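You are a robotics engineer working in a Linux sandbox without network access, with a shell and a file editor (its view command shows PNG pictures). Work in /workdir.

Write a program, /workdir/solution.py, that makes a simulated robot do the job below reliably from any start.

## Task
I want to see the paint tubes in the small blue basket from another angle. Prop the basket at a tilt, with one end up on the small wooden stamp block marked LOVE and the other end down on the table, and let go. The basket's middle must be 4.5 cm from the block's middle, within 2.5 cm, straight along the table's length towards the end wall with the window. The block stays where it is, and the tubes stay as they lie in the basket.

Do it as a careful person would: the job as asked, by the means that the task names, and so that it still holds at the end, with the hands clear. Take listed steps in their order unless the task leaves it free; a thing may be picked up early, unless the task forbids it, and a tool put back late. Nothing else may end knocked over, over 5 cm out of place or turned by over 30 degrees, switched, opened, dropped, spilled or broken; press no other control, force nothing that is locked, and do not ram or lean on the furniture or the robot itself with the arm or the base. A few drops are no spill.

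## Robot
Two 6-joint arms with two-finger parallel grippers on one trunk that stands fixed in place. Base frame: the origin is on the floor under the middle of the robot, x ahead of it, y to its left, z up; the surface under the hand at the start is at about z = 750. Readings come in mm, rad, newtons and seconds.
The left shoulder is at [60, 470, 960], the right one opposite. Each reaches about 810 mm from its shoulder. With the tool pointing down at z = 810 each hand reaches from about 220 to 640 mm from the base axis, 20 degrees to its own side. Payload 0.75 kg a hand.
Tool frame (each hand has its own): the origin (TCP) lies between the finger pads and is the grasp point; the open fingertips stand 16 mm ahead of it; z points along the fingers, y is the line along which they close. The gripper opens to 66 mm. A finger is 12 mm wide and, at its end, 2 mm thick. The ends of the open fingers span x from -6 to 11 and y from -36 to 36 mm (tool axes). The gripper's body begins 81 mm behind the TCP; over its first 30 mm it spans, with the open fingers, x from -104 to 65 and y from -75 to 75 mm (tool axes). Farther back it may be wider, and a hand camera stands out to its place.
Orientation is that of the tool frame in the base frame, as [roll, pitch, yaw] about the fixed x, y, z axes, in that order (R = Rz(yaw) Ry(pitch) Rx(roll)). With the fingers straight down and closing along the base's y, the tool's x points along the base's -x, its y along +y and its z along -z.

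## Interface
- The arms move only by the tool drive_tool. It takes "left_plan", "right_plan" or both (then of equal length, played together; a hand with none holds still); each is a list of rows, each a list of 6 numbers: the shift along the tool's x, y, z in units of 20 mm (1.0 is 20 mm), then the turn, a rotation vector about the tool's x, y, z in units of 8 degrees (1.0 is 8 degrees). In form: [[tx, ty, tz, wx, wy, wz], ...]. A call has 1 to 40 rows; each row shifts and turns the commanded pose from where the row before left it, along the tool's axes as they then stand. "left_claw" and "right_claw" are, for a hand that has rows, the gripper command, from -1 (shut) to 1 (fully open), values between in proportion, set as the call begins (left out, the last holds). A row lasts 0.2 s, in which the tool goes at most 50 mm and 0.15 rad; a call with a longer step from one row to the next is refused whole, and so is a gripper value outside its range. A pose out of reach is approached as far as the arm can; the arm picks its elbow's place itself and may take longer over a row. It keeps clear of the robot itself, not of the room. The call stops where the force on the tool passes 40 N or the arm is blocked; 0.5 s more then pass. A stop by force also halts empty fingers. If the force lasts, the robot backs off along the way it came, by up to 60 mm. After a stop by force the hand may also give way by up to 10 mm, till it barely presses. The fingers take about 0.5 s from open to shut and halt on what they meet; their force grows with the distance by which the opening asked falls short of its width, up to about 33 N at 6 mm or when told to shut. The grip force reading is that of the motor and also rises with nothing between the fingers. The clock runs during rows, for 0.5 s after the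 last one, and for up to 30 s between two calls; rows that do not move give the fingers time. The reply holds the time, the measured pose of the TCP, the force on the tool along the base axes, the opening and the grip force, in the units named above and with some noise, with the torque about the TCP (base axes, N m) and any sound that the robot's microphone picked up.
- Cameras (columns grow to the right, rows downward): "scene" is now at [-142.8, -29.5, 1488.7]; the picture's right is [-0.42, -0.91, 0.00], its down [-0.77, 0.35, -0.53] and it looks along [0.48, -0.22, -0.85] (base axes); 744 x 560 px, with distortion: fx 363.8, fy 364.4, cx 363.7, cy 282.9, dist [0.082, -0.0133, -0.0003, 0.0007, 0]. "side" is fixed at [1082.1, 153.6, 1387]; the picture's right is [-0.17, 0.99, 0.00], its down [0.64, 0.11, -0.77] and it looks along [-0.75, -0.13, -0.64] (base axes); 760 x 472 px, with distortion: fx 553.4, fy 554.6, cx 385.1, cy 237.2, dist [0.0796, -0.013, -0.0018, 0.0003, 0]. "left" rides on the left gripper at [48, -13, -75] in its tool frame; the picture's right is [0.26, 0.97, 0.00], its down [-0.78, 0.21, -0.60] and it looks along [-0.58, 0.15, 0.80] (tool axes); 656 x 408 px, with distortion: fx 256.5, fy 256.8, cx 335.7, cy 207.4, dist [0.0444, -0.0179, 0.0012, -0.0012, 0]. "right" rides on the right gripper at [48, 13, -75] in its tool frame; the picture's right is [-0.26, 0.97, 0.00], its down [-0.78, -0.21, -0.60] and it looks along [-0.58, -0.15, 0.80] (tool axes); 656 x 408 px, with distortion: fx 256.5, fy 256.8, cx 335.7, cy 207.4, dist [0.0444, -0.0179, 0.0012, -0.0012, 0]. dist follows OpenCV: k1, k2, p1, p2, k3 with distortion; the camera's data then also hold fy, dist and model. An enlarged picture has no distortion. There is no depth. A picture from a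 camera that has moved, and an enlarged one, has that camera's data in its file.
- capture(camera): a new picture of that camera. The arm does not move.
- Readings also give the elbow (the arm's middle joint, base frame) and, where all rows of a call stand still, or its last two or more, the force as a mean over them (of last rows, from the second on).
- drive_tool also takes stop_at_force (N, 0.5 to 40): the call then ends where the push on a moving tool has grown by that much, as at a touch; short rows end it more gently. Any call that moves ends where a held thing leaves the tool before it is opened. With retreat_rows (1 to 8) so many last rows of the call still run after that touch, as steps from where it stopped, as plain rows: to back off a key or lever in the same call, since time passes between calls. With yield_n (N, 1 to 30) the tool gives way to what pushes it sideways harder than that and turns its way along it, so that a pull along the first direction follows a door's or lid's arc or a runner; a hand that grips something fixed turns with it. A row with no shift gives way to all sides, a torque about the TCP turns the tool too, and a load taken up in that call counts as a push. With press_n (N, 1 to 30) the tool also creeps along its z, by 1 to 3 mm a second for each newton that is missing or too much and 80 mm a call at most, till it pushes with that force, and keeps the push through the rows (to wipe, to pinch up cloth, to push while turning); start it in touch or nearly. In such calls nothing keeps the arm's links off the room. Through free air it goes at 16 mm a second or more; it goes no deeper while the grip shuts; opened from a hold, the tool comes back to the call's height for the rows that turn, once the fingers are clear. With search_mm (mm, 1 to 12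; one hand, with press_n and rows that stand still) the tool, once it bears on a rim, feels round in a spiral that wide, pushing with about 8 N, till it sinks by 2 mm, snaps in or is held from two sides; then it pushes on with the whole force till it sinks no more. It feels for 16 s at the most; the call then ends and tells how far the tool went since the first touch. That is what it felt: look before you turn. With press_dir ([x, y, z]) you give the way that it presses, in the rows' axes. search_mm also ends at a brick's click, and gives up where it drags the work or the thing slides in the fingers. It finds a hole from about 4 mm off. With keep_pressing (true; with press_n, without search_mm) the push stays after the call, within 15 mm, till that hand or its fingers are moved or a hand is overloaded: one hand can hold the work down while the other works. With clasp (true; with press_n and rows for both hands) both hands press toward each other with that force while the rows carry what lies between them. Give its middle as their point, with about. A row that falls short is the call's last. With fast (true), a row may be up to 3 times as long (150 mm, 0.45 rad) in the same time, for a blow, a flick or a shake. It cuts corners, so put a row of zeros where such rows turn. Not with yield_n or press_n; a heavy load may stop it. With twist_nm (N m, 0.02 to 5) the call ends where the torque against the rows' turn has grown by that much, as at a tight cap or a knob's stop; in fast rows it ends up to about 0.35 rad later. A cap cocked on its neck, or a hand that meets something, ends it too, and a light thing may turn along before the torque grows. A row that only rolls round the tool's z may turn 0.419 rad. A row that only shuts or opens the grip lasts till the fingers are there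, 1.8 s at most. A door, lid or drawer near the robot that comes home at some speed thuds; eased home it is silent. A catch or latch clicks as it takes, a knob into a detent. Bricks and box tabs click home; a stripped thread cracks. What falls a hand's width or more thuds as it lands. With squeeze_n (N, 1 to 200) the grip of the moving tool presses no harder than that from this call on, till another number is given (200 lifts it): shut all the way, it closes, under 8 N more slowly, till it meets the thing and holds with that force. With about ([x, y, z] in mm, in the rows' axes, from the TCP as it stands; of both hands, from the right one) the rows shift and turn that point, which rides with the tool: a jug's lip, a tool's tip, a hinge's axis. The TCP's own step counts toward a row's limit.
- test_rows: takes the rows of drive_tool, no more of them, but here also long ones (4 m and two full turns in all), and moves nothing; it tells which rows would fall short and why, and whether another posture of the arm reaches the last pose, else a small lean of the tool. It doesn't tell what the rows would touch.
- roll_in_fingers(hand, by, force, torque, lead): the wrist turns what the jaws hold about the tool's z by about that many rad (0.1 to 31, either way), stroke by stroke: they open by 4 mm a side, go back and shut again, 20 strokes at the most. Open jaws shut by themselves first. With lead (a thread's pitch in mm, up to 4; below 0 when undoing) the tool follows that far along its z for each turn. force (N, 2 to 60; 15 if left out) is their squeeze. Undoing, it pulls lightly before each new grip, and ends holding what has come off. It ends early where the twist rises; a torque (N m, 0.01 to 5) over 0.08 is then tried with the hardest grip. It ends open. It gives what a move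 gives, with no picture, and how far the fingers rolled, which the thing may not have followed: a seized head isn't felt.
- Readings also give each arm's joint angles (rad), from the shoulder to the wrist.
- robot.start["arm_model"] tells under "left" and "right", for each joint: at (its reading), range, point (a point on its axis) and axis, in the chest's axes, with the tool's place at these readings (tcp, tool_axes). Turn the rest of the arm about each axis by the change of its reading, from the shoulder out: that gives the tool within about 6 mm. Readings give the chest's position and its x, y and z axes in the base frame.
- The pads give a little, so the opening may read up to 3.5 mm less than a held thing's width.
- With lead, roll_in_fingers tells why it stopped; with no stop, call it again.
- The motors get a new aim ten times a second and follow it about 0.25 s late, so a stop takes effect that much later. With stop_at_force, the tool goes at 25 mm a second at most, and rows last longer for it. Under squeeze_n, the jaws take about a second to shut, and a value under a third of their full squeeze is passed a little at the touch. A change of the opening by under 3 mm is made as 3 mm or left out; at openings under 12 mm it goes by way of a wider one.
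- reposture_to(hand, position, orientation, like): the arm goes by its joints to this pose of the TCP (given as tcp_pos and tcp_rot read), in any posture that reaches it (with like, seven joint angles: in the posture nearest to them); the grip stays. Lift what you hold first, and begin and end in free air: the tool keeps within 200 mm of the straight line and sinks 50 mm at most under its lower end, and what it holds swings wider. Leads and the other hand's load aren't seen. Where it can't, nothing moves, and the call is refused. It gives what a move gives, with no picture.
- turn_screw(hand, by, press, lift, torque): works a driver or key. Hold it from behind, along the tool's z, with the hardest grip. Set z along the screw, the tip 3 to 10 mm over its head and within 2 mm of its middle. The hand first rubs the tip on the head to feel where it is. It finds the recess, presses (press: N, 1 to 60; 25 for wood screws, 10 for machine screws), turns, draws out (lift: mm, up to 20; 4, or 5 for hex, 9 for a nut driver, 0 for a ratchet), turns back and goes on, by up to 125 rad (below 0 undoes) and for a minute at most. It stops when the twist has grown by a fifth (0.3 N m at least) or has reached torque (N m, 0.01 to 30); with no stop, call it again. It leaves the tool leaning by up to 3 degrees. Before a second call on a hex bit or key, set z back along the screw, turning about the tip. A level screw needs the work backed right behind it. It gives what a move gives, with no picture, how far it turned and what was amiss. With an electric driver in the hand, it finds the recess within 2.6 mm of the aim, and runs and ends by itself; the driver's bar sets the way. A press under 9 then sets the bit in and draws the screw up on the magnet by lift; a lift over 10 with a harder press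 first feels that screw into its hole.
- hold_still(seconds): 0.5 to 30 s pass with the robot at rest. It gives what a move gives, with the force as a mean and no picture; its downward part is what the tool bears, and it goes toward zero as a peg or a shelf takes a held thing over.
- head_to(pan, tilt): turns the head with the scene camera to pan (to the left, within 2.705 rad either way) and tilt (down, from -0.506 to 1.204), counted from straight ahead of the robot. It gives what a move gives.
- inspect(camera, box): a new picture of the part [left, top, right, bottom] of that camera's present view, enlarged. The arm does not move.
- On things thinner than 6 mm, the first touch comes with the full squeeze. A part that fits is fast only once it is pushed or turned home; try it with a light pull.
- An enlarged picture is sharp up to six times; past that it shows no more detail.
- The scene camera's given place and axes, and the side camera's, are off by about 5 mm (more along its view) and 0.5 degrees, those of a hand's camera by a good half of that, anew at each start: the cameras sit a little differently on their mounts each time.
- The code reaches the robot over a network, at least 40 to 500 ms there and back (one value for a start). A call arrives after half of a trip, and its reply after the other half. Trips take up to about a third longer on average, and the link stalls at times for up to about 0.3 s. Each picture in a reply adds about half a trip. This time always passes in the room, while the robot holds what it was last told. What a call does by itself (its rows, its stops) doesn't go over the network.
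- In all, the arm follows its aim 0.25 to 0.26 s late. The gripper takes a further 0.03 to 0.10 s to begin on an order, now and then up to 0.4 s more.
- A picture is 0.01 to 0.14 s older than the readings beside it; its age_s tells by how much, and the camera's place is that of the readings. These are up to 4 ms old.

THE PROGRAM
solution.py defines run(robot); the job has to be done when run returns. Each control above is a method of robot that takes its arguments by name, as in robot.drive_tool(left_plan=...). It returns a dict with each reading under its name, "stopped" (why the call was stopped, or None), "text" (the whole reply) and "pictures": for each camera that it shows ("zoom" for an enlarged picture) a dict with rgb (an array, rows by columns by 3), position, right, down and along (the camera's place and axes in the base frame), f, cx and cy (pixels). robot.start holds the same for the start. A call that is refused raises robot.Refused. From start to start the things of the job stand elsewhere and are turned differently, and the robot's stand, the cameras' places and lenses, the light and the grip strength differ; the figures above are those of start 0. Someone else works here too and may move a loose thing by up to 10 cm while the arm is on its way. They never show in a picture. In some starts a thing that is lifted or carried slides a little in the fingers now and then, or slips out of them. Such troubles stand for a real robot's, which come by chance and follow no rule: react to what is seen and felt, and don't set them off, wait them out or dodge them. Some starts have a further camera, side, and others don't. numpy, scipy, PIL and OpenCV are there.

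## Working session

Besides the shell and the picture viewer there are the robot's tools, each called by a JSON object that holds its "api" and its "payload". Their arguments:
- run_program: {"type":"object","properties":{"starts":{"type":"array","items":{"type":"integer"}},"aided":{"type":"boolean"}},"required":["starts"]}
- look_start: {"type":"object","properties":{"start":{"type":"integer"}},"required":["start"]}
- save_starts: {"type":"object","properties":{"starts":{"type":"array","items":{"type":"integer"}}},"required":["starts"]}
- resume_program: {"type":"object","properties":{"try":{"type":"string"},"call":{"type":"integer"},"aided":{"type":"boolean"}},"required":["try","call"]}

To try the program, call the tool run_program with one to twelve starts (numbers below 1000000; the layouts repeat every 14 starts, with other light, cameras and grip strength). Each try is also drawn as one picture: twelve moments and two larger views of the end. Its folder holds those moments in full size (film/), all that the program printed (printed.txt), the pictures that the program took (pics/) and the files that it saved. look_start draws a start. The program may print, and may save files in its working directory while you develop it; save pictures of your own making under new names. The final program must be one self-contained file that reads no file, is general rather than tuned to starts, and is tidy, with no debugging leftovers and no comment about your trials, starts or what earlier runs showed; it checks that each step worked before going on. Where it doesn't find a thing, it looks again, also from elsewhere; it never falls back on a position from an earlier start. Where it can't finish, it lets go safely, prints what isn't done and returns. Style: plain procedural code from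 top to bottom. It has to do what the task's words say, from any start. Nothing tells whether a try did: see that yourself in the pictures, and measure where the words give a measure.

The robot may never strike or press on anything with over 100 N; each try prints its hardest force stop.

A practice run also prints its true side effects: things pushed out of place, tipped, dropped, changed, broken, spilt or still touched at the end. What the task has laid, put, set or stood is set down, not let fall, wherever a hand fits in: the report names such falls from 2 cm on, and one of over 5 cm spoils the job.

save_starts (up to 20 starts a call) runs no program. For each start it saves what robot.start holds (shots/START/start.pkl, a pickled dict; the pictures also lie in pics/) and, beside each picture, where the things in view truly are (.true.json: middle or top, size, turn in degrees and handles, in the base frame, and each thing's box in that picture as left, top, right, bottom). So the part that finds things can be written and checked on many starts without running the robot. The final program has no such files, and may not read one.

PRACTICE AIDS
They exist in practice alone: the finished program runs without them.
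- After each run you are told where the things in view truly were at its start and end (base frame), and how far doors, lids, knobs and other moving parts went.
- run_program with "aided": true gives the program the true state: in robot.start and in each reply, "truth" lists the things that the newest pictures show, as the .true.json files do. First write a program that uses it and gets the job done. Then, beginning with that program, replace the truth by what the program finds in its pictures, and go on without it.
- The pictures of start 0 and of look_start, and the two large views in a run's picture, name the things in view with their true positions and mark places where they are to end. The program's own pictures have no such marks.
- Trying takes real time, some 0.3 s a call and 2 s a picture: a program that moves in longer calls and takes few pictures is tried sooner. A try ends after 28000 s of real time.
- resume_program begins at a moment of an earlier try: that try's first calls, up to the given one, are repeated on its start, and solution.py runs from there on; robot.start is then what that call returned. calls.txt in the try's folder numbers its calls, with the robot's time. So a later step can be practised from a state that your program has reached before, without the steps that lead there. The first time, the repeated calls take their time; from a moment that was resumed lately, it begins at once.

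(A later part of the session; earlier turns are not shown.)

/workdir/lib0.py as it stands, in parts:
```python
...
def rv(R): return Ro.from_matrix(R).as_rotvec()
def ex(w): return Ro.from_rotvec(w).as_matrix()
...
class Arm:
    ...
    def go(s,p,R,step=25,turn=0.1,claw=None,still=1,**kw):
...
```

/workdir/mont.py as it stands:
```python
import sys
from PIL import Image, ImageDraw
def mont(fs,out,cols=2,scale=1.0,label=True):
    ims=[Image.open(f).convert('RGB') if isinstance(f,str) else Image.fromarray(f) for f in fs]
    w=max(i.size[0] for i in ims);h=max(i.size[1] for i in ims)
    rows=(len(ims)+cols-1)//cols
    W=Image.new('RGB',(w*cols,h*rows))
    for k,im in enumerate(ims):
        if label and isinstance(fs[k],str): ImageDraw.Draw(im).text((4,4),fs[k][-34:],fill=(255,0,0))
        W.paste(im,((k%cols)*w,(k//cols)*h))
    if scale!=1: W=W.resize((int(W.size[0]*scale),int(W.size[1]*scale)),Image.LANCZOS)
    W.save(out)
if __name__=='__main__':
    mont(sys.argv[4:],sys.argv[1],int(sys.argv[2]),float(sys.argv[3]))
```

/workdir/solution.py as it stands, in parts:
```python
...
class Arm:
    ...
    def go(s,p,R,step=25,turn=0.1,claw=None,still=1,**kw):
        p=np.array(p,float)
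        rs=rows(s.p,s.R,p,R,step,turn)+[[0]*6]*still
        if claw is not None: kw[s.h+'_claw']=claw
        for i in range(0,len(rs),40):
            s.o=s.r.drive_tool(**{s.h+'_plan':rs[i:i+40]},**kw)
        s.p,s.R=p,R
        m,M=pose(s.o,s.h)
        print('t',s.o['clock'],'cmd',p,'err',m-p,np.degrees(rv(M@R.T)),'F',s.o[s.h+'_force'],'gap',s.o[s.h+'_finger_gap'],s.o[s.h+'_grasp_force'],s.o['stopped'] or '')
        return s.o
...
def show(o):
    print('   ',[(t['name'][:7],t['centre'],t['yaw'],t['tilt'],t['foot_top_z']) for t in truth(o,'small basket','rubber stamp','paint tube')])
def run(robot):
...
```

```bash
cd /workdir; head -20 runs/003_start0/printed.txt | grep '^t'; ls runs/003_start0/pics | grep png | tr '\n' ' '; python3 mont.py pics/a.png 3 0.85 $(ls runs/003_start0/pics/*.png | grep -v 000_)
```

```text
t 2.7 cmd [ 300. -330. 1080.] err [ 2.3  2.8 -3.5] [ 0.1  0.3 -0.1] F [10.8, 7.1, 3.7] gap 65.9 0.1 
t 6.2 cmd [638.3 258.8 943. ] err [-3.1 -0.6  0.7] [-0.2  0.5  0.1] F [-19.1, 3.4, 0.2] gap 65.9 0.1 
t 8.9 cmd [680.7 216.3 863. ] err [-3.1  0.8  2.8] [-0.4  0.4 -0.1] F [-20.3, 7.6, 4.1] gap 33.1 0.1 
t 11.1 cmd [680.7 216.3 863. ] err [-2.6  0.6  3.2] [-0.4  0.3  0. ] F [-17.2, 5.4, 4.7] gap 33.1 0.0 
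t 12.2 cmd [680.7 216.3 863. ] err [-2.4  0.4  3.3] [-0.4  0.3 -0.1] F [-16.4, 5.4, 2.7] gap 33.1 0.1 
t 13.4 cmd [680.7 216.3 863. ] err [-2.2  0.2  3.4] [-0.4  0.3 -0. ] F [-14.1, 4.7, 3.7] gap 33.1 0.0 
t 14.5 cmd [680.7 216.3 862. ] err [-2.   0.3  3.1] [-0.3  0.4 -0.1] F [-19.1, 6.4, 3.5] gap 33.1 0.2 
t 15.6 cmd [680.7 216.3 861. ] err [-2.   0.1  3.1] [-0.4  0.3  0. ] F [-15.8, 4.3, 4.3] gap 33.1 0.0 
t 16.8 cmd [680.7 216.3 860. ] err [-1.7 -0.   2.8] [-0.5  0.3 -0. ] F [-13.8, 4.3, 6.0] gap 33.1 0.0 
t 17.9 cmd [680.7 216.3 859. ] err [-1.  -0.3  4.2] [-0.5  0.1 -0. ] F [-5.3, 2.6, 4.7] gap 33.1 0.1 
t 19.0 cmd [680.7 216.3 858. ] err [-1.3 -0.4  2.7] [-0.4  0.2 -0. ] F [-10.8, 3.0, 3.9] gap 33.1 0.1 
t 20.2 cmd [680.7 216.3 859. ] err [-1.2 -0.5  1.6] [-0.4  0.2 -0. ] F [-11.0, 2.5, 4.1] gap 33.1 0.1 
t 21.3 cmd [680.7 216.3 860. ] err [-1.1 -0.3  0.5] [-0.4  0.3 -0. ] F [-9.2, 4.0, 2.6] gap 33.1 0.1 
t 22.4 cmd [680.7 216.3 861. ] err [-1.1 -0.3 -0.7] [-0.4  0.3 -0. ] F [-10.3, 2.5, 2.3] gap 33.1 0.0 
t 23.5 cmd [680.7 216.3 862. ] err [-1.2  0.4 -2.2] [-0.3  0.4  0.2] F [-18.2, 4.5, 1.8] gap 33.1 0.0 
t 24.7 cmd [680.7 216.3 863. ] err [-1.1  0.4 -3.1] [-0.2  0.5  0.1] F [-17.6, 4.0, 1.8] gap 33.1 0.1 
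t 25.8 cmd [682.2 217.8 863. ] err [-2.7 -1.2 -2.9] [-0.3  0.6 -0. ] F [-19.8, 4.0, 1.6] gap 33.1 0.1 
t 27.1 cmd [683.6 219.2 863. ] err [-2.  -1.6 -0.3] [-0.3  0.3  0. ] F [-21.2, 4.5, 3.4] gap 33.1 0.1 
000_left.png 000_right.png 000_scene.png 000_side.png 004_zoom.png 005_zoom.png 006_left.png 008_zoom.png 009_zoom.png 010_left.png 051_zoom.png 052_zoom.png 053_left.png 
```

View /workdir/pics/a.png

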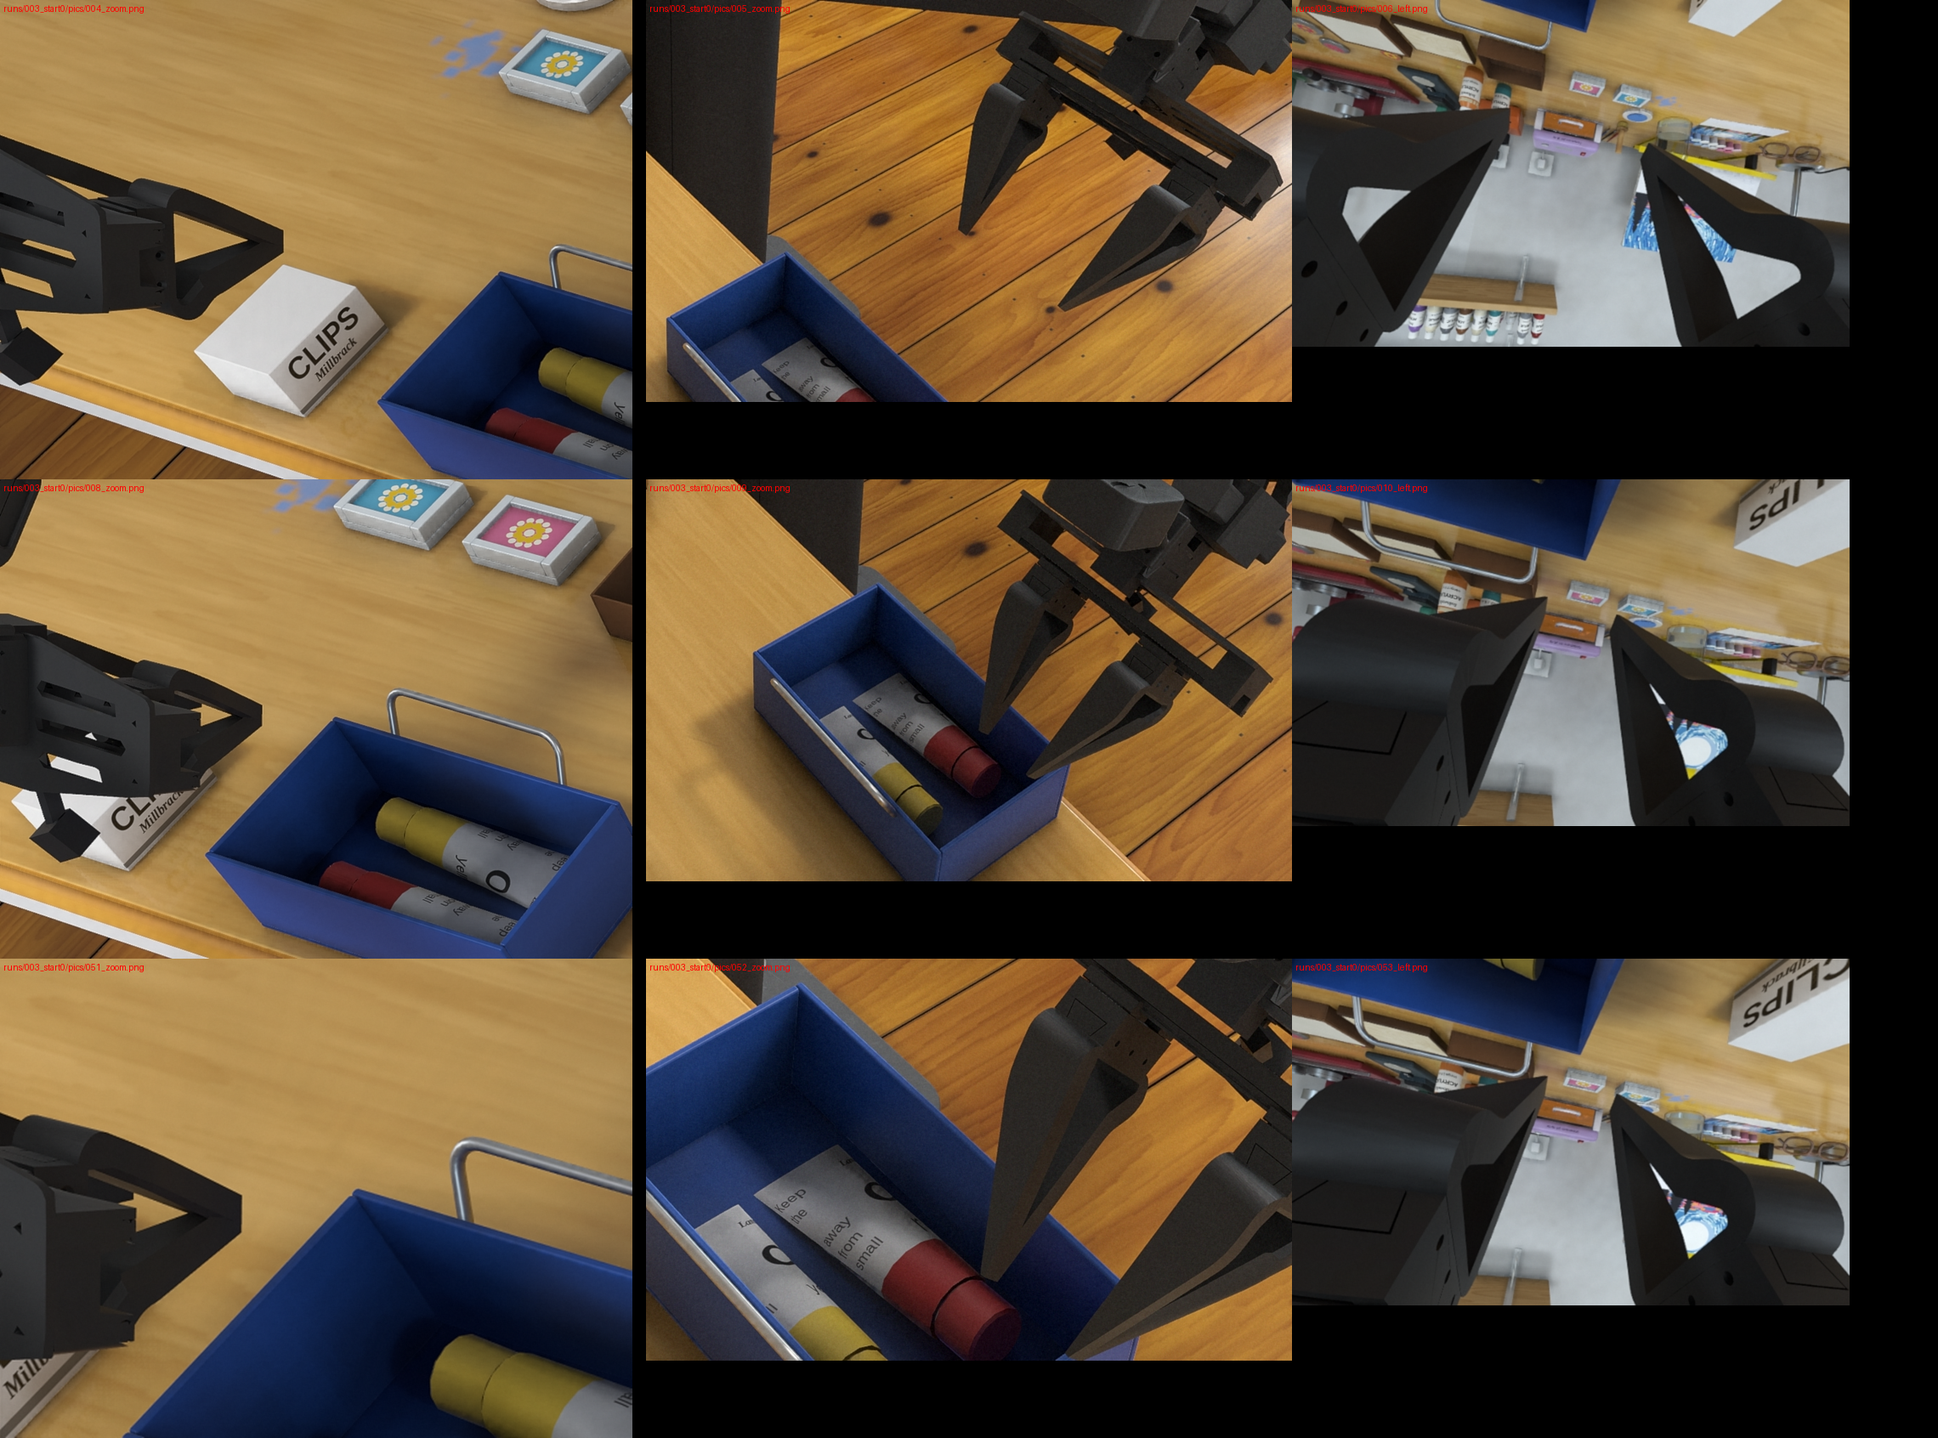

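```bash
cd /workdir; cat >> lib0.py <<'E'
class Kin:
    def __init__(s,start,h):
        m=start['arm_model'][h]; k=[0,1,3,4,5,6]
        s.k=k; s.q0=np.array(m['at'])[k]; s.pt=np.array(m['point'])[k]+start['chest position']; ax=np.array(m['axis'])[k]; s.ax=ax/np.linalg.norm(ax,axis=1)[:,None]
        s.p=np.array(m['tcp'])+start['chest position']; s.R=Ro.from_matrix(np.array(m['tool_axes']).T).as_matrix(); s.rng=np.array(m['range'])[k]
    def fk(s,q,jac=False):
        R=np.eye(3);t=np.zeros(3);A=[];P=[]
        for i in range(6):
            A.append(R@s.ax[i]);P.append(R@s.pt[i]+t)
            E=ex(s.ax[i]*(q[i]-s.q0[i])); t=t+R@(s.pt[i]-E@s.pt[i]); R=R@E
        p=R@s.p+t
        if jac: return p,R@s.R,np.array([np.r_[np.cross(A[i],p-P[i]),A[i]*200] for i in range(6)]).T
        return p,R@s.R
    def ik(s,p,R,q):
        q=np.array(q,float)
        for i in range(100):
            p1,R1,J=s.fk(q,True); e=np.r_[p-p1,200*rv(R@R1.T)]
            if np.linalg.norm(e)<0.01: return q
            d=np.linalg.solve(J.T@J+1*np.eye(6),J.T@e); q+=d*min(1,0.3/np.abs(d).max())
        return None
E
cat lib0.py - > solution.py <<'E'
def run(robot):
    s=robot.start; L=Arm(robot,'left'); Rr=Arm(robot,'right')
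    a=np.array([1,1,0])/2**.5; b=np.cross(Z,a)
    log=[]
    for A,ph,P,d in((L,35,[560,130,900],-b),(Rr,35,[470,50,900],a)):
        K=Kin(s,A.h)
        ph=np.radians(ph)
        zt=np.sin(ph)*d-np.cos(ph)*Z; xt=-np.cos(ph)*d-np.sin(ph)*Z
        R=np.c_[xt,np.cross(zt,xt),zt]
        home=A.p,A.R
        if A is L: Rr.go([300,-330,1080],Rr.R)
        o=A.go(P,R)
        q=K.ik(A.p,A.R,np.array(o[A.h+'_joint angles'])[K.k]); q0=q.copy()
        def step(q,still=0):
            p,R=K.fk(q)
            o=A.go(p,R,still=still); log.append((A.h,o['clock'],q.copy(),np.array(o[A.h+'_joint angles'])[K.k],o[A.h+'_tcp_pos'],o[A.h+'_tcp_rot'],o[A.h+'_force']))
        for dq in [0]*2+[.5]*10+[0]*3+[-.5]*20+[0]*3+[.5]*10+[4,0,-4,0,-4,0,4,0,2,-2,-2,2]:
            q=q+np.radians(dq)*np.array([1,-1,1,1,1,1]); step(q)
        if A is L: A.go([300,450,1080],home[1])
    pickle.dump((log,{k:v for k,v in s.items() if k!='pictures'}),open('log.pkl','wb'))
    print('\n'*2000)
E
```

```text
(no output)
```

{"api": "run_program", "payload": {"starts": [0,1]}}

```text
start 0: the program ran to its end; ended at 133 s after 124 calls; force stops 0; side effects: none; picture: runs/004_start0/film.png
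truly, at the start (base frame, mm): small basket middle [627.0, 152.0, 789.0], turned -45.0 degrees; craft table top [467.0, -325.0, 750.0], turned -45.0 degrees; rubber stamp middle [412.0, -82.0, 762.0], turned -45.0 degrees; badge front middle [523.0, -283.0, 754.0], turned -135.0 degrees; badge back middle [467.0, -339.0, 753.0], turned -135.0 degrees; gift box lid middle [619.0, -201.0, 760.0], turned -135.0 degrees; badge front middle [566.0, -325.0, 754.0], turned -135.0 degrees; badge back middle [509.0, -382.0, 753.0], turned -135.0 degrees; plain card middle [410.0, -438.0, 750.0], turned -135.0 degrees; wooden rosette middle [672.0, -261.0, 754.0], turned -135.0 degrees; wooden plaque middle [693.0, -106.0, 756.0], turned -135.0 degrees; badge front middle [608.0, -367.0, 754.0], turned -135.0 degrees; badge back middle [552.0, -424.0, 753.0], turned -135.0 degrees; paint tube middle [607.0, 174.0, 767.0], turned -45.0 degrees; paint tube middle [639.0, 142.0, 767.0], turned -45.0 degrees; separated paint bottle middle [774.0, -138.0, 800.0], turned -135.0 degrees
truly, at the end (base frame, mm): small basket middle [627.0, 152.0, 789.0], turned -45.0 degrees; craft table top [467.0, -325.0, 750.0], turned -45.0 degrees; rubber stamp middle [412.0, -82.0, 762.0], turned -45.0 degrees; paint tube middle [607.0, 174.0, 767.0], turned -45.0 degrees; paint tube middle [639.0, 142.0, 767.0], turned -45.0 degrees; wooden plaque middle [693.0, -106.0, 756.0], turned -135.0 degrees; gift box lid middle [619.0, -201.0, 760.0], turned -135.0 degrees; kraft gift box middle [778.0, -14.0, 765.0], turned -135.0 degrees; badge front middle [523.0, -283.0, 754.0], turned -135.0 degrees; separated paint bottle middle [774.0, -138.0, 800.0], turned -135.0 degrees; clip box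 middle [756.0, 304.0, 767.0], turned -45.0 degrees; wooden rosette middle [672.0, -261.0, 754.0], turned -135.0 degrees; badge front middle [566.0, -325.0, 754.0], turned -135.0 degrees; badge back middle [467.0, -339.0, 753.0], turned -135.0 degrees; separated paint bottle middle [842.0, -134.0, 800.0], turned -135.0 degrees; filled resin mould middle [877.0, 71.0, 758.0], turned -135.0 degrees
 err [  1.1  -1.5 -23.2] [-1.8  0.8  0.1] F [14.0, 18.2, -5.7] gap 65.9 0.0 
t 129.0 cmd [441.2  56.7 904.5] err [  2.7  -0.1 -22.2] [-1.6  0.5 -0.2] F [15.8, 21.9, -4.7] gap 65.9 0.0 
t 130.2 cmd [470.  50. 900.] err [-1.6 -1.5 -7.9] [-0.9  0.8 -0. ] F [-8.5, -10.2, -1.9] gap 65.9 0.0 
t 131.3 cmd [498.2  41.9 895.6] err [-0.5 -0.1  4.6] [ 0.1  0.  -0.4] F [-11.5, -15.2, 2.5] gap 65.9 0.1 
t 132.4 cmd [470.  50. 900.] err [  3.6  -0.6 -12.4] [-0.9  0.2  0. ] F [11.9, 15.2, -1.3] gap 65.9 0.1

start 1: the program ran to its end; ended at 127 s after 124 calls; force stops 0; side effects: none; picture: runs/004_start1/film.png
truly, at the start (base frame, mm): small basket middle [562.0, 63.0, 789.0], turned -45.0 degrees; craft table top [538.0, -325.0, 750.0], turned -45.0 degrees; paint tube middle [542.0, 85.0, 767.0], turned -45.0 degrees; paint tube middle [574.0, 53.0, 767.0], turned -45.0 degrees; rubber stamp middle [442.0, -126.0, 762.0], turned -45.0 degrees
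truly, at the end (base frame, mm): small basket middle [562.0, 63.0, 789.0], turned -45.0 degrees; craft table top [538.0, -325.0, 750.0], turned -45.0 degrees; paint tube middle [542.0, 85.0, 767.0], turned -45.0 degrees; paint tube middle [574.0, 53.0, 767.0], turned -45.0 degrees; rubber stamp middle [442.0, -126.0, 762.0], turned -45.0 degrees; gift box lid middle [690.0, -201.0, 760.0], turned -135.0 degrees; wooden plaque middle [764.0, -106.0, 756.0], turned -135.0 degrees; badge front middle [594.0, -283.0, 754.0], turned -135.0 degrees; kraft gift box middle [849.0, -14.0, 765.0], turned -135.0 degrees; badge back middle [538.0, -339.0, 753.0], turned -135.0 degrees; separated paint bottle middle [845.0, -138.0, 800.0], turned -135.0 degrees; badge front middle [637.0, -325.0, 754.0], turned -135.0 degrees; wooden rosette middle [743.0, -261.0, 754.0], turned -135.0 degrees
00.] err [ -0.3  -3.3 -21.8] [-1.8  1.2 -0.1] F [4.6, 4.2, -6.2] gap 66.1 0.0 
t 123.4 cmd [441.2  56.7 904.5] err [  1.6  -1.6 -20.6] [-1.2  0.7  0.3] F [15.3, 21.7, -3.5] gap 66.1 0.1 
t 124.6 cmd [470.  50. 900.] err [-2.8 -0.9 -3.6] [-0.2  0.8 -0.1] F [-12.0, -16.6, -1.5] gap 66.1 0.1 
t 125.7 cmd [498.2  41.9 895.6] err [-4.8 -0.5  2. ] [ 0.3  0.7 -0.5] F [-11.3, -14.5, 1.8] gap 66.1 0.0 
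t 126.8 cmd [470.  50. 900.] err [ 1.2  0.7 -8.3] [-0.5  0.2 -0.1] F [11.6, 12.7, -0.4] gap 66.1 0.1
```

```bash
cd /workdir; ls runs/004_start0; python3 -c "import matplotlib; print(matplotlib.__version__)"; cat > an1.py <<'E'
import pickle,numpy as np,sys
from lib0 import *
import cv2
img=np.full((1000,1500,3),255,np.uint8)
cols=[(0,0,0),(0,0,255),(0,160,0),(255,0,0),(200,0,200),(0,160,200)]
for r,d in enumerate(['runs/004_start0','runs/004_start1']):
    log,s=pickle.load(open(d+'/log.pkl','rb'))
    for c,h in enumerate(('left','right')):
        K=Kin(s,h); l=[x for x in log if x[0]==h]
        E=np.degrees(np.array([x[3]-x[2] for x in l])); Q=np.degrees(np.array([x[2] for x in l]))
        print(d,h,Q[0],'fk err',np.abs(np.array([K.fk(x[3])[0]-x[4] for x in l])).max(0))
        x0,y0=c*750+20,r*500+250
        for g in range(-3,4): cv2.line(img,(x0,y0-g*80),(x0+720,y0-g*80),(200,200,200) if g else (100,100,100))
        for j in range(6):
            cv2.polylines(img,[np.int32(np.c_[x0+np.arange(len(E))*12,y0-E[:,j]*80])],False,cols[j],2,cv2.LINE_AA)
        cv2.polylines(img,[np.int32(np.c_[x0+np.arange(len(E))*12,y0-(Q[:,0]-Q[0,0])*40])],False,(150,150,150),1,cv2.LINE_AA)
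cv2.imwrite('pics/a.png',img)
E
python3 an1.py
```

```text
calls.txt
film
film.png
log.pkl
pics
printed.txt
solution.py
runs/004_start0 left [ 31.7  33.4  78.9  13.5  34.3 -22.3] fk err [0.5 0.9 0.9]
runs/004_start0 right [53.2 45.5 56.8 -6.8 43.2 11.6] fk err [0.8 0.8 1.4]
runs/004_start1 left [ 31.7  33.4  78.9  13.5  34.2 -22.3] fk err [0.6 0.8 1. ]
runs/004_start1 right [53.2 45.4 57.  -6.8 43.1 11.7] fk err [1.  0.8 1. ]Traceback (most recent call last):
  File "<string>", line 1, in <module>
    import matplotlib; print(matplotlib.__version__)
    ^^^^^^^^^^^^^^^^^
ModuleNotFoundError: No module named 'matplotlib'
```

View /workdir/pics/a.png

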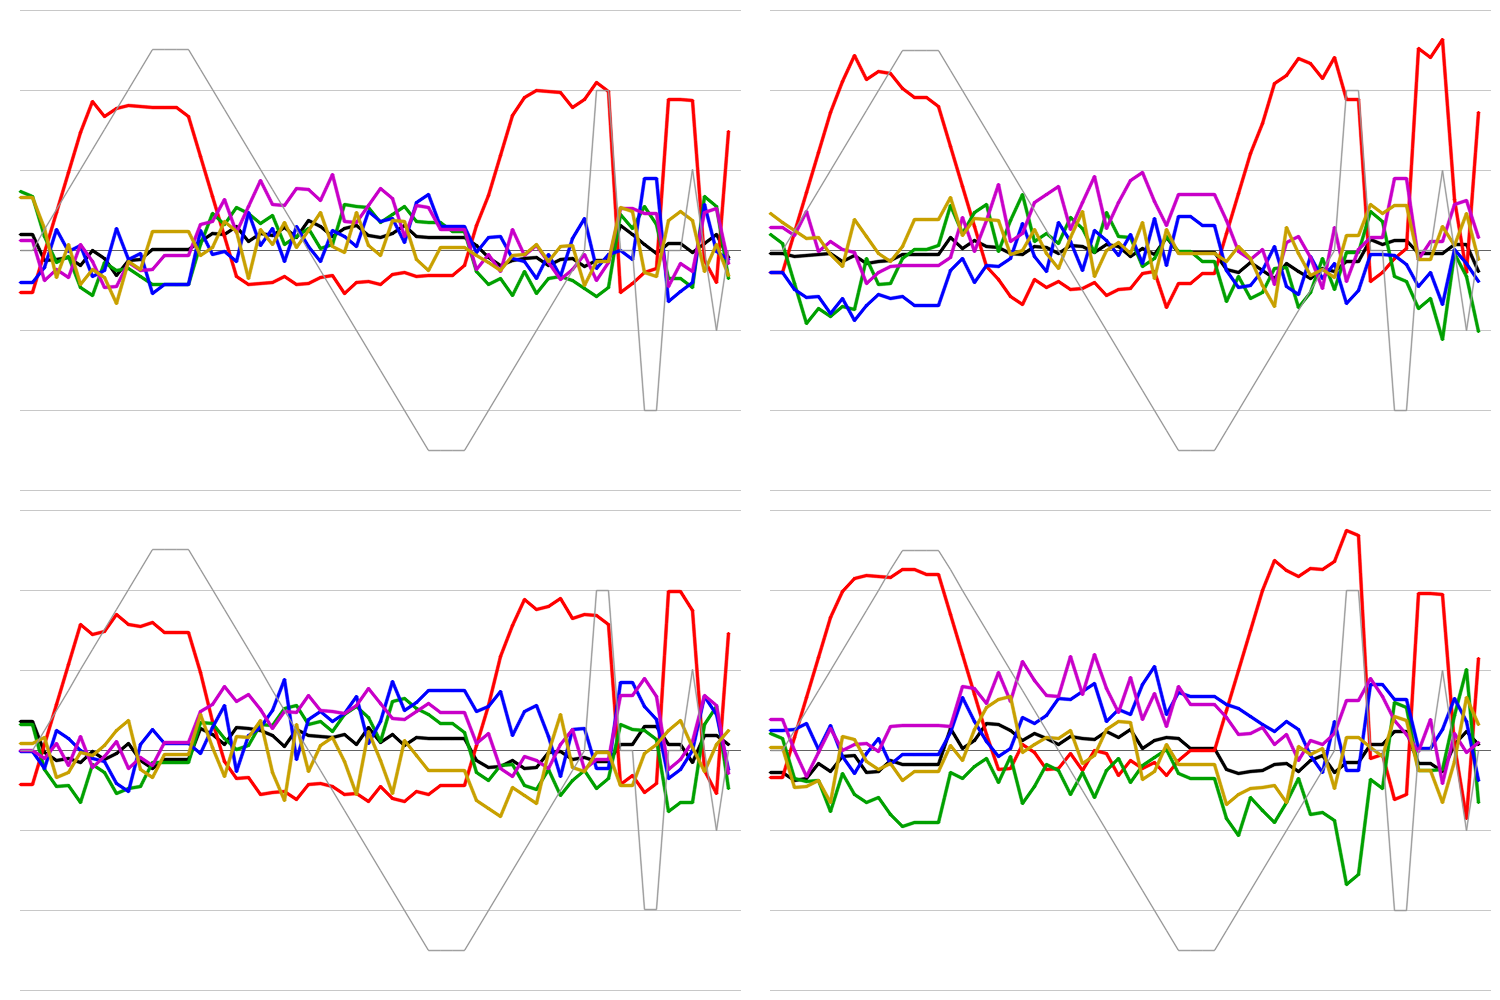

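```bash
cd /workdir; cat > motion.py <<'E'
import cv2
import numpy as np
from scipy.spatial.transform import Rotation

UP = np.array([0.0, 0.0, 1.0])
JOINTS = [0, 1, 3, 4, 5, 6]
LAG_RISING = np.radians([-0.12, -0.35, -0.45, -0.2, -0.15, -0.1])
LAG_FALLING = np.radians([0.15, 1.9, 0.35, 0.35, 0.5, 0.25])


def turn(vector):
    return Rotation.from_rotvec(vector).as_matrix()


def turn_vector(matrix):
    return Rotation.from_matrix(matrix).as_rotvec()


def pose_of(position, axes):
    pose = np.eye(4)
    pose[:3, :3], pose[:3, 3] = axes, position
    return pose


def shifted(pose, by):
    return pose_of(pose[:3, 3] + by, pose[:3, :3])


def new_arm(start, name):
    model, chest = start["arm_model"][name], np.array(start["chest position"])
    axes = np.array(model["axis"])[JOINTS]
    arm = dict(name=name, at=np.array(model["at"])[JOINTS], points=np.array(model["point"])[JOINTS] + chest,
               axes=axes / np.linalg.norm(axes, axis=1)[:, None], range=np.array(model["range"])[JOINTS],
               tool=pose_of(model["tcp"] + chest, turn(turn_vector(np.array(model["tool_axes"]).T))),
               lag=np.array([LAG_RISING, LAG_FALLING]))
    take_reading(arm, start)
    arm["aim"] = arm["joints"].copy()
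    return arm


def take_reading(arm, reply):
    name = arm["name"]
    arm["joints"] = np.array(reply[name + "_joint angles"])[JOINTS]
    arm["pose"] = forward(arm, arm["joints"])[0]
    arm["gap"] = reply[name + "_finger_gap"]
    arm["reply"] = reply


def forward(arm, joints):
    chain, axes, points = np.eye(4), [], []
    for axis, point, link in zip(arm["axes"], arm["points"], turn(arm["axes"] * (joints - arm["at"])[:, None])):
        axes.append(chain[:3, :3] @ axis)
        points.append(chain[:3, :3] @ point + chain[:3, 3])
        chain = chain @ pose_of(point - link @ point, link)
    pose = chain @ arm["tool"]
    return pose, np.c_[np.cross(axes, pose[:3, 3] - points), 200 * np.array(axes)].T


def inverse(arm, pose, joints):
    for _ in range(60):
        now, jacobian = forward(arm, joints)
        miss = np.r_[pose[:3, 3] - now[:3, 3], 200 * turn_vector(pose[:3, :3] @ now[:3, :3].T)]
        if np.linalg.norm(miss) < 0.05:
            return joints
        step = np.linalg.solve(jacobian.T @ jacobian + 4 * np.eye(6), jacobian.T @ miss)
        joints = joints + step * min(1, 0.3 / np.abs(step).max())
    return None


def between(first, last, step, turn_step):
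    shift, twist = last[:3, 3] - first[:3, 3], turn_vector(first[:3, :3].T @ last[:3, :3])
    count = int(max(1, np.ceil(np.linalg.norm(shift) / step), np.ceil(np.linalg.norm(twist) / turn_step)))
    return [pose_of(first[:3, 3] + shift * k / count, first[:3, :3] @ turn(twist * k / count))
            for k in range(1, count + 1)]


def play(robot, arm, aims, **options):
    rows, last = [], forward(arm, arm["aim"])[0]
    for aim in aims:
        for pose in between(last, forward(arm, aim)[0], 45, 0.14):
            row = np.linalg.inv(last) @ pose
            rows.append(np.r_[row[:3, 3] / 20, turn_vector(row[:3, :3]) / np.radians(8)].tolist())
            last = pose
    for first in range(0, len(rows), 40):
        reply = robot.drive_tool(**{arm["name"] + "_plan": rows[first:first + 40]}, **options)
        take_reading(arm, reply)
        if reply["stopped"]:
            arm["aim"] = arm["joints"].copy()
            return reply["stopped"]
    arm["aim"] = aims[-1]


def move(robot, arm, goals, step=20, learn=True, **options):
    joints, aim, aims, way = arm["joints"], arm["aim"], [], np.zeros(6)
    held, last = joints, arm["pose"]
    for goal in goals:
        for pose in between(last, goal, step, step / 200):
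            joints = inverse(arm, pose, joints)
            moving = np.abs(joints - held) > np.radians(0.12)
            way = np.where(moving, np.sign(joints - held), way)
            lag = np.where(way > 0, *arm["lag"])
            if not aims:
                aims.append(np.where(moving, held - lag, aim))
            held = np.where(moving, joints, held)
            aim = np.where(moving, joints - lag, aim)
            aims.append(aim)
        last = goal
    stopped = play(robot, arm, aims + [aim], **options)
    if learn and not stopped:
        for row, sign in zip(arm["lag"], (1, -1)):
            row += 0.6 * (way == sign) * (arm["joints"] - aim - row)
    return stopped


def settle(robot, arm, goal, within=2.0):
    for _ in range(3):
        if np.linalg.norm(arm["pose"][:3, 3] - goal[:3, 3]) < within:
            break
        move(robot, arm, [goal])


def set_claw(robot, arm, gap):
    play(robot, arm, [arm["aim"]] * 4, **{arm["name"] + "_claw": gap / 33 - 1})
E
cat > dev.py <<'E'

import pickle
np.set_printoptions(precision=1,suppress=True,linewidth=200)
def proj1(p,X):
    d=np.array(X,float)-p['position']
    x,y,z=d@p['right'],d@p['down'],d@p['along']
    return p['cx']+p['f']*x/z, p['cy']+p['f']*y/z
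def zoom1(robot,p,cam,X,r):
    u,v=proj1(p,X); r=r*p['f']/np.linalg.norm(X-p['position']); h,w=p['rgb'].shape[:2]
    u=np.clip(u,r,w-r);v=np.clip(v,r*h/w,h-r*h/w)
    return robot.inspect(camera=cam,box=[int(max(0,u-r)),int(max(0,v-r*h/w)),int(min(w,u+r)),int(min(h,v+r*h/w))])
def truth(o,*names):
    return [t for t in o.get('truth',[]) if t['name'] in names]
def show(o):
    print('   ',[(t['name'][:5],t['centre'],t['yaw'],t['tilt'],t['foot_top_z']) for t in truth(o,'small basket','rubber stamp','paint tube')])
def rep(tag,arm,goal):
    o=arm['reply'];h=arm['name']
    print(tag,'t',o['clock'],'err',arm['pose'][:3,3]-goal[:3,3],np.degrees(turn_vector(arm['pose'][:3,:3]@goal[:3,:3].T)),'F',o[h+'_force'],'gap',o[h+'_finger_gap'],o[h+'_grasp_force'],o['stopped'] or '')
def lean_axes(d,ph):
    ph=np.radians(ph); zt=np.sin(ph)*d-np.cos(ph)*UP; xt=-np.cos(ph)*d-np.sin(ph)*UP
    return np.c_[xt,np.cross(zt,xt),zt]
E
cat motion.py dev.py - > solution.py <<'E'
def run(robot):
    s=robot.start; L=new_arm(s,'left'); R=new_arm(s,'right'); log=[]
    a=np.array([1,1,0])/2**.5; b=np.cross(UP,a)
    B=np.array(truth(s,'small basket')[0]['centre'])+7.5*b; B[2]=750
    def go(tag,arm,goal,step=20,fine=True,**kw):
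        move(robot,arm,[goal],step,**kw); rep(tag,arm,goal)
        if fine: settle(robot,arm,goal); rep('   ',arm,goal)
    def look(tag,arm,X,cams=('scene','side')):
        for cam in cams:
            o=zoom1(robot,s['pictures'][cam],cam,X,170); log.append((tag,cam,o))
        o=robot.capture(camera=arm['name']); show(o); log.append((tag,arm['name'],o))
    go('park',R,pose_of([300,-330,1080],R['pose'][:3,:3]),40,False)
    A=lean_axes(-b,35); G=pose_of(B-83.5*a+45*UP-0*b,A)
    V=shifted(G,-130*A[:,2]+50*A[:,0]+40*a)
    go('high',L,shifted(V,60*UP),30,False)
    go('view',L,V); look('view',L,B)
    set_claw(robot,L,34)
    go('above',L,shifted(G,-30*A[:,2]+30*UP)); look('above',L,B,())
    go('in',L,G,8); look('in',L,B)
    set_claw(robot,L,0); rep('shut',L,G); look('shut',L,B,())
    go('lift',L,shifted(G,15*UP),4); look('lift',L,B)
    go('lift',L,shifted(G,30*UP),4); look('lift',L,B,('scene',))
    go('carry',L,shifted(G,30*UP-100*a),8); look('carry',L,B-100*a,('scene',))
    go('down',L,shifted(G,-100*a),4,False,learn=False); look('down',L,B-100*a,('scene',))
    set_claw(robot,L,30)
    go('out',L,shifted(G,-100*a-30*A[:,2]+40*UP),8,False); look('out',L,B-100*a,('scene',))
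    pickle.dump(log,open('log.pkl','wb'))
E
```

```text
(no output)
```

{"api": "run_program", "payload": {"starts": [0], "aided": true}}

```text
start 0: the program ran to its end; ended at 50 s after 40 calls; force stops 0; side effects: none; picture: runs/005_start0/film.png
truly, at the start (base frame, mm): small basket middle [627.0, 152.0, 789.0], turned -45.0 degrees; craft table top [467.0, -325.0, 750.0], turned -45.0 degrees; rubber stamp middle [412.0, -82.0, 762.0], turned -45.0 degrees; badge front middle [523.0, -283.0, 754.0], turned -135.0 degrees; badge back middle [467.0, -339.0, 753.0], turned -135.0 degrees; gift box lid middle [619.0, -201.0, 760.0], turned -135.0 degrees; badge front middle [566.0, -325.0, 754.0], turned -135.0 degrees; badge back middle [509.0, -382.0, 753.0], turned -135.0 degrees; plain card middle [410.0, -438.0, 750.0], turned -135.0 degrees; wooden rosette middle [672.0, -261.0, 754.0], turned -135.0 degrees; wooden plaque middle [693.0, -106.0, 756.0], turned -135.0 degrees; badge front middle [608.0, -367.0, 754.0], turned -135.0 degrees; badge back middle [552.0, -424.0, 753.0], turned -135.0 degrees; paint tube middle [607.0, 174.0, 767.0], turned -45.0 degrees; paint tube middle [639.0, 142.0, 767.0], turned -45.0 degrees; separated paint bottle middle [774.0, -138.0, 800.0], turned -135.0 degrees
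truly, at the end (base frame, mm): small basket middle [556.0, 74.0, 789.0], turned -46.0 degrees; craft table top [467.0, -325.0, 750.0], turned -45.0 degrees; paint tube middle [536.0, 98.0, 767.0], turned -46.0 degrees; paint tube middle [568.0, 65.0, 767.0], turned -46.0 degrees; rubber stamp middle [412.0, -82.0, 762.0], turned -45.0 degrees; wooden plaque middle [693.0, -106.0, 756.0], turned -135.0 degrees; gift box lid middle [619.0, -201.0, 760.0], turned -135.0 degrees; kraft gift box middle [778.0, -14.0, 765.0], turned -135.0 degrees; badge front middle [523.0, -283.0, 754.0], turned -135.0 degrees; separated paint bottle middle [774.0, -138.0, 800.0], turned -135.0 degrees; plain card middle [410.0, -438.0, 750.0], turned -135.0 degrees; wooden rosette middle [672.0, -261.0, 754.0], turned -135.0 degrees; badge back middle [467.0, -339.0, 753.0], turned -135.0 degrees; gift tag middle [308.0, -513.0, 751.0], turned -135.0 degrees; badge front middle [566.0, -325.0, 754.0], turned -135.0 degrees; badge back middle [509.0, -382.0, 753.0], turned -135.0 degrees
F [16.5, -10.9, -9.4] gap 33.8 0.1 
    [('small', [627.0, 152.0, 789.0], -45.0, 0, [750.0, 828.0]), ('paint', [639.0, 142.0, 767.0], -45.0, 0, [753.0, 780.0]), ('paint', [607.0, 174.0, 767.0], -45.0, 0, [753.0, 780.0]), ('rubbe', [412.0, -82.0, 762.0], -45.0, 0, [750.0, 774.0])]
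shut t 24.2 err [-0.5  0.3 -1.4] [-0.  -0.1  0.1] F [19.0, -12.7, -1.3] gap 2.2 32.9 
    [('small', [625.0, 150.0, 789.0], -45.0, 0, [750.0, 828.0]), ('paint', [638.0, 141.0, 767.0], -45.0, 0, [753.0, 780.0]), ('paint', [606.0, 174.0, 767.0], -45.0, 0, [753.0, 780.0]), ('rubbe', [412.0, -82.0, 762.0], -45.0, 0, [750.0, 774.0])]
lift t 26.7 err [-2.4  1.9 -8.4] [0.6 1.1 0.4] F [-3.1, 3.0, -12.4] gap 2.2 32.9 
    t 29.3 err [ 1.3 -0.8  1.3] [-0.2 -0.2  0.3] F [21.4, -13.8, -8.4] gap 2.2 33.0 
    [('small', [627.0, 148.0, 806.0], -45.0, 0, [767.0, 846.0]), ('paint', [639.0, 139.0, 784.0], -45.0, 0, [770.0, 798.0]), ('paint', [607.0, 172.0, 784.0], -45.0, 0, [770.0, 798.0]), ('rubbe', [412.0, -82.0, 762.0], -45.0, 0, [750.0, 774.0])]
lift t 32.3 err [-0.8 -2.   1. ] [-0.5 -0.2 -0. ] F [20.3, -13.4, -10.5] gap 2.2 32.8 
    t 34.9 err [-0.3  0.5 -0.4] [0.2 0.2 0.2] F [4.0, -1.6, -9.6] gap 2.2 32.8 
    [('small', [626.0, 150.0, 820.0], -45.0, 0, [781.0, 860.0]), ('paint', [639.0, 140.0, 798.0], -45.0, 0, [784.0, 812.0]), ('paint', [607.0, 173.0, 798.0], -45.0, 0, [784.0, 812.0]), ('rubbe', [412.0, -82.0, 762.0], -45.0, 0, [750.0, 774.0])]
carry t 39.4 err [1.4 0.6 0.1] [-0.  -0.5 -0.2] F [11.8, -10.8, -10.3] gap 2.2 32.9 
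    t 39.4 err [1.4 0.6 0.1] [-0.  -0.5 -0.2] F [11.8, -10.8, -10.3] gap 2.2 32.9 
    [('small', [556.0, 77.0, 812.0], -46.0, 2, [770.0, 855.0]), ('paint', [569.0, 66.0, 791.0], -46.0, 2, [776.0, 805.0]), ('paint', [537.0, 100.0, 789.0], -46.0, 2, [774.0, 804.0]), ('rubbe', [412.0, -82.0, 762.0], -45.0, 0, [750.0, 774.0])]
down t 42.8 err [ 0.9 -1.7  6.5] [-0.3 -0.6 -0.4] F [-6.3, 6.6, 10.8] gap 2.2 33.1 
    [('small', [556.0, 74.0, 789.0], -46.0, 0, [750.0, 828.0]), ('paint', [568.0, 65.0, 767.0], -46.0, 0, [753.0, 780.0]), ('paint', [536.0, 98.0, 767.0], -46.0, 0, [753.0, 780.0]), ('rubbe', [412.0, -82.0, 762.0], -45.0, 0, [750.0, 774.0])]
out t 48.8 err [ 0.1 -1.8  7.8] [-0.9 -0.5 -0.1] F [14.0, -15.7, -5.3] gap 30.2 0.1 
    [('small', [556.0, 74.0, 789.0], -46.0, 0, [750.0, 828.0]), ('paint', [536.0, 98.0, 767.0], -46.0, 0, [753.0, 780.0]), ('paint', [568.0, 65.0, 767.0], -46.0, 0, [753.0, 780.0]), ('rubbe', [412.0, -82.0, 762.0], -45.0, 0, [750.0, 774.0])]
```

```bash
cd /workdir; head -16 runs/005_start0/printed.txt | grep -v small; fs=($(ls runs/005_start0/pics/*.png | grep -v 000_)); echo ${#fs[@]}; python3 mont.py pics/a.png 3 0.7 ${fs[2]} ${fs[3]} ${fs[4]} ${fs[5]} ${fs[7]} ${fs[9]} ${fs[13]} ${fs[14]} ${fs[15]}
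```

```text
park t 2.3 err [-1.1 -1.3  4. ] [ 0.8 -1.  -0.1] F [10.6, 6.9, 4.1] gap 65.9 0.1 
high t 6.0 err [-0.2  0.5  0.2] [-0.  -0.2  0. ] F [3.7, -1.8, 6.6] gap 65.9 0.1 
view t 8.0 err [1.4 0.7 3.2] [-0.1 -0.2  0.3] F [3.7, -1.4, 6.2] gap 65.9 0.1 
    t 9.3 err [-0.2 -0.8  0.2] [-0.2 -0.1 -0.2] F [4.9, -1.3, 6.0] gap 65.9 0.0 
above t 14.4 err [-1.1  1.7 -3.6] [ 0.3  0.4 -0.2] F [-17.1, 12.4, 1.4] gap 33.8 0.2 
    t 15.7 err [ 0.3 -1.   1. ] [ 0.1 -0.3 -0.2] F [6.0, -2.9, -6.7] gap 33.8 0.1 
in t 18.8 err [-0.9  1.9 -2. ] [0.2 0.2 0.1] F [-16.3, 12.2, 5.3] gap 33.8 0.1 
    t 21.4 err [-0.2  0.1 -1.9] [ 0.  -0.1  0. ] F [16.5, -10.9, -9.4] gap 33.8 0.1 
shut t 24.2 err [-0.5  0.3 -1.4] [-0.  -0.1  0.1] F [19.0, -12.7, -1.3] gap 2.2 32.9 
lift t 26.7 err [-2.4  1.9 -8.4] [0.6 1.1 0.4] F [-3.1, 3.0, -12.4] gap 2.2 32.9 
    t 29.3 err [ 1.3 -0.8  1.3] [-0.2 -0.2  0.3] F [21.4, -13.8, -8.4] gap 2.2 33.0 
19
```

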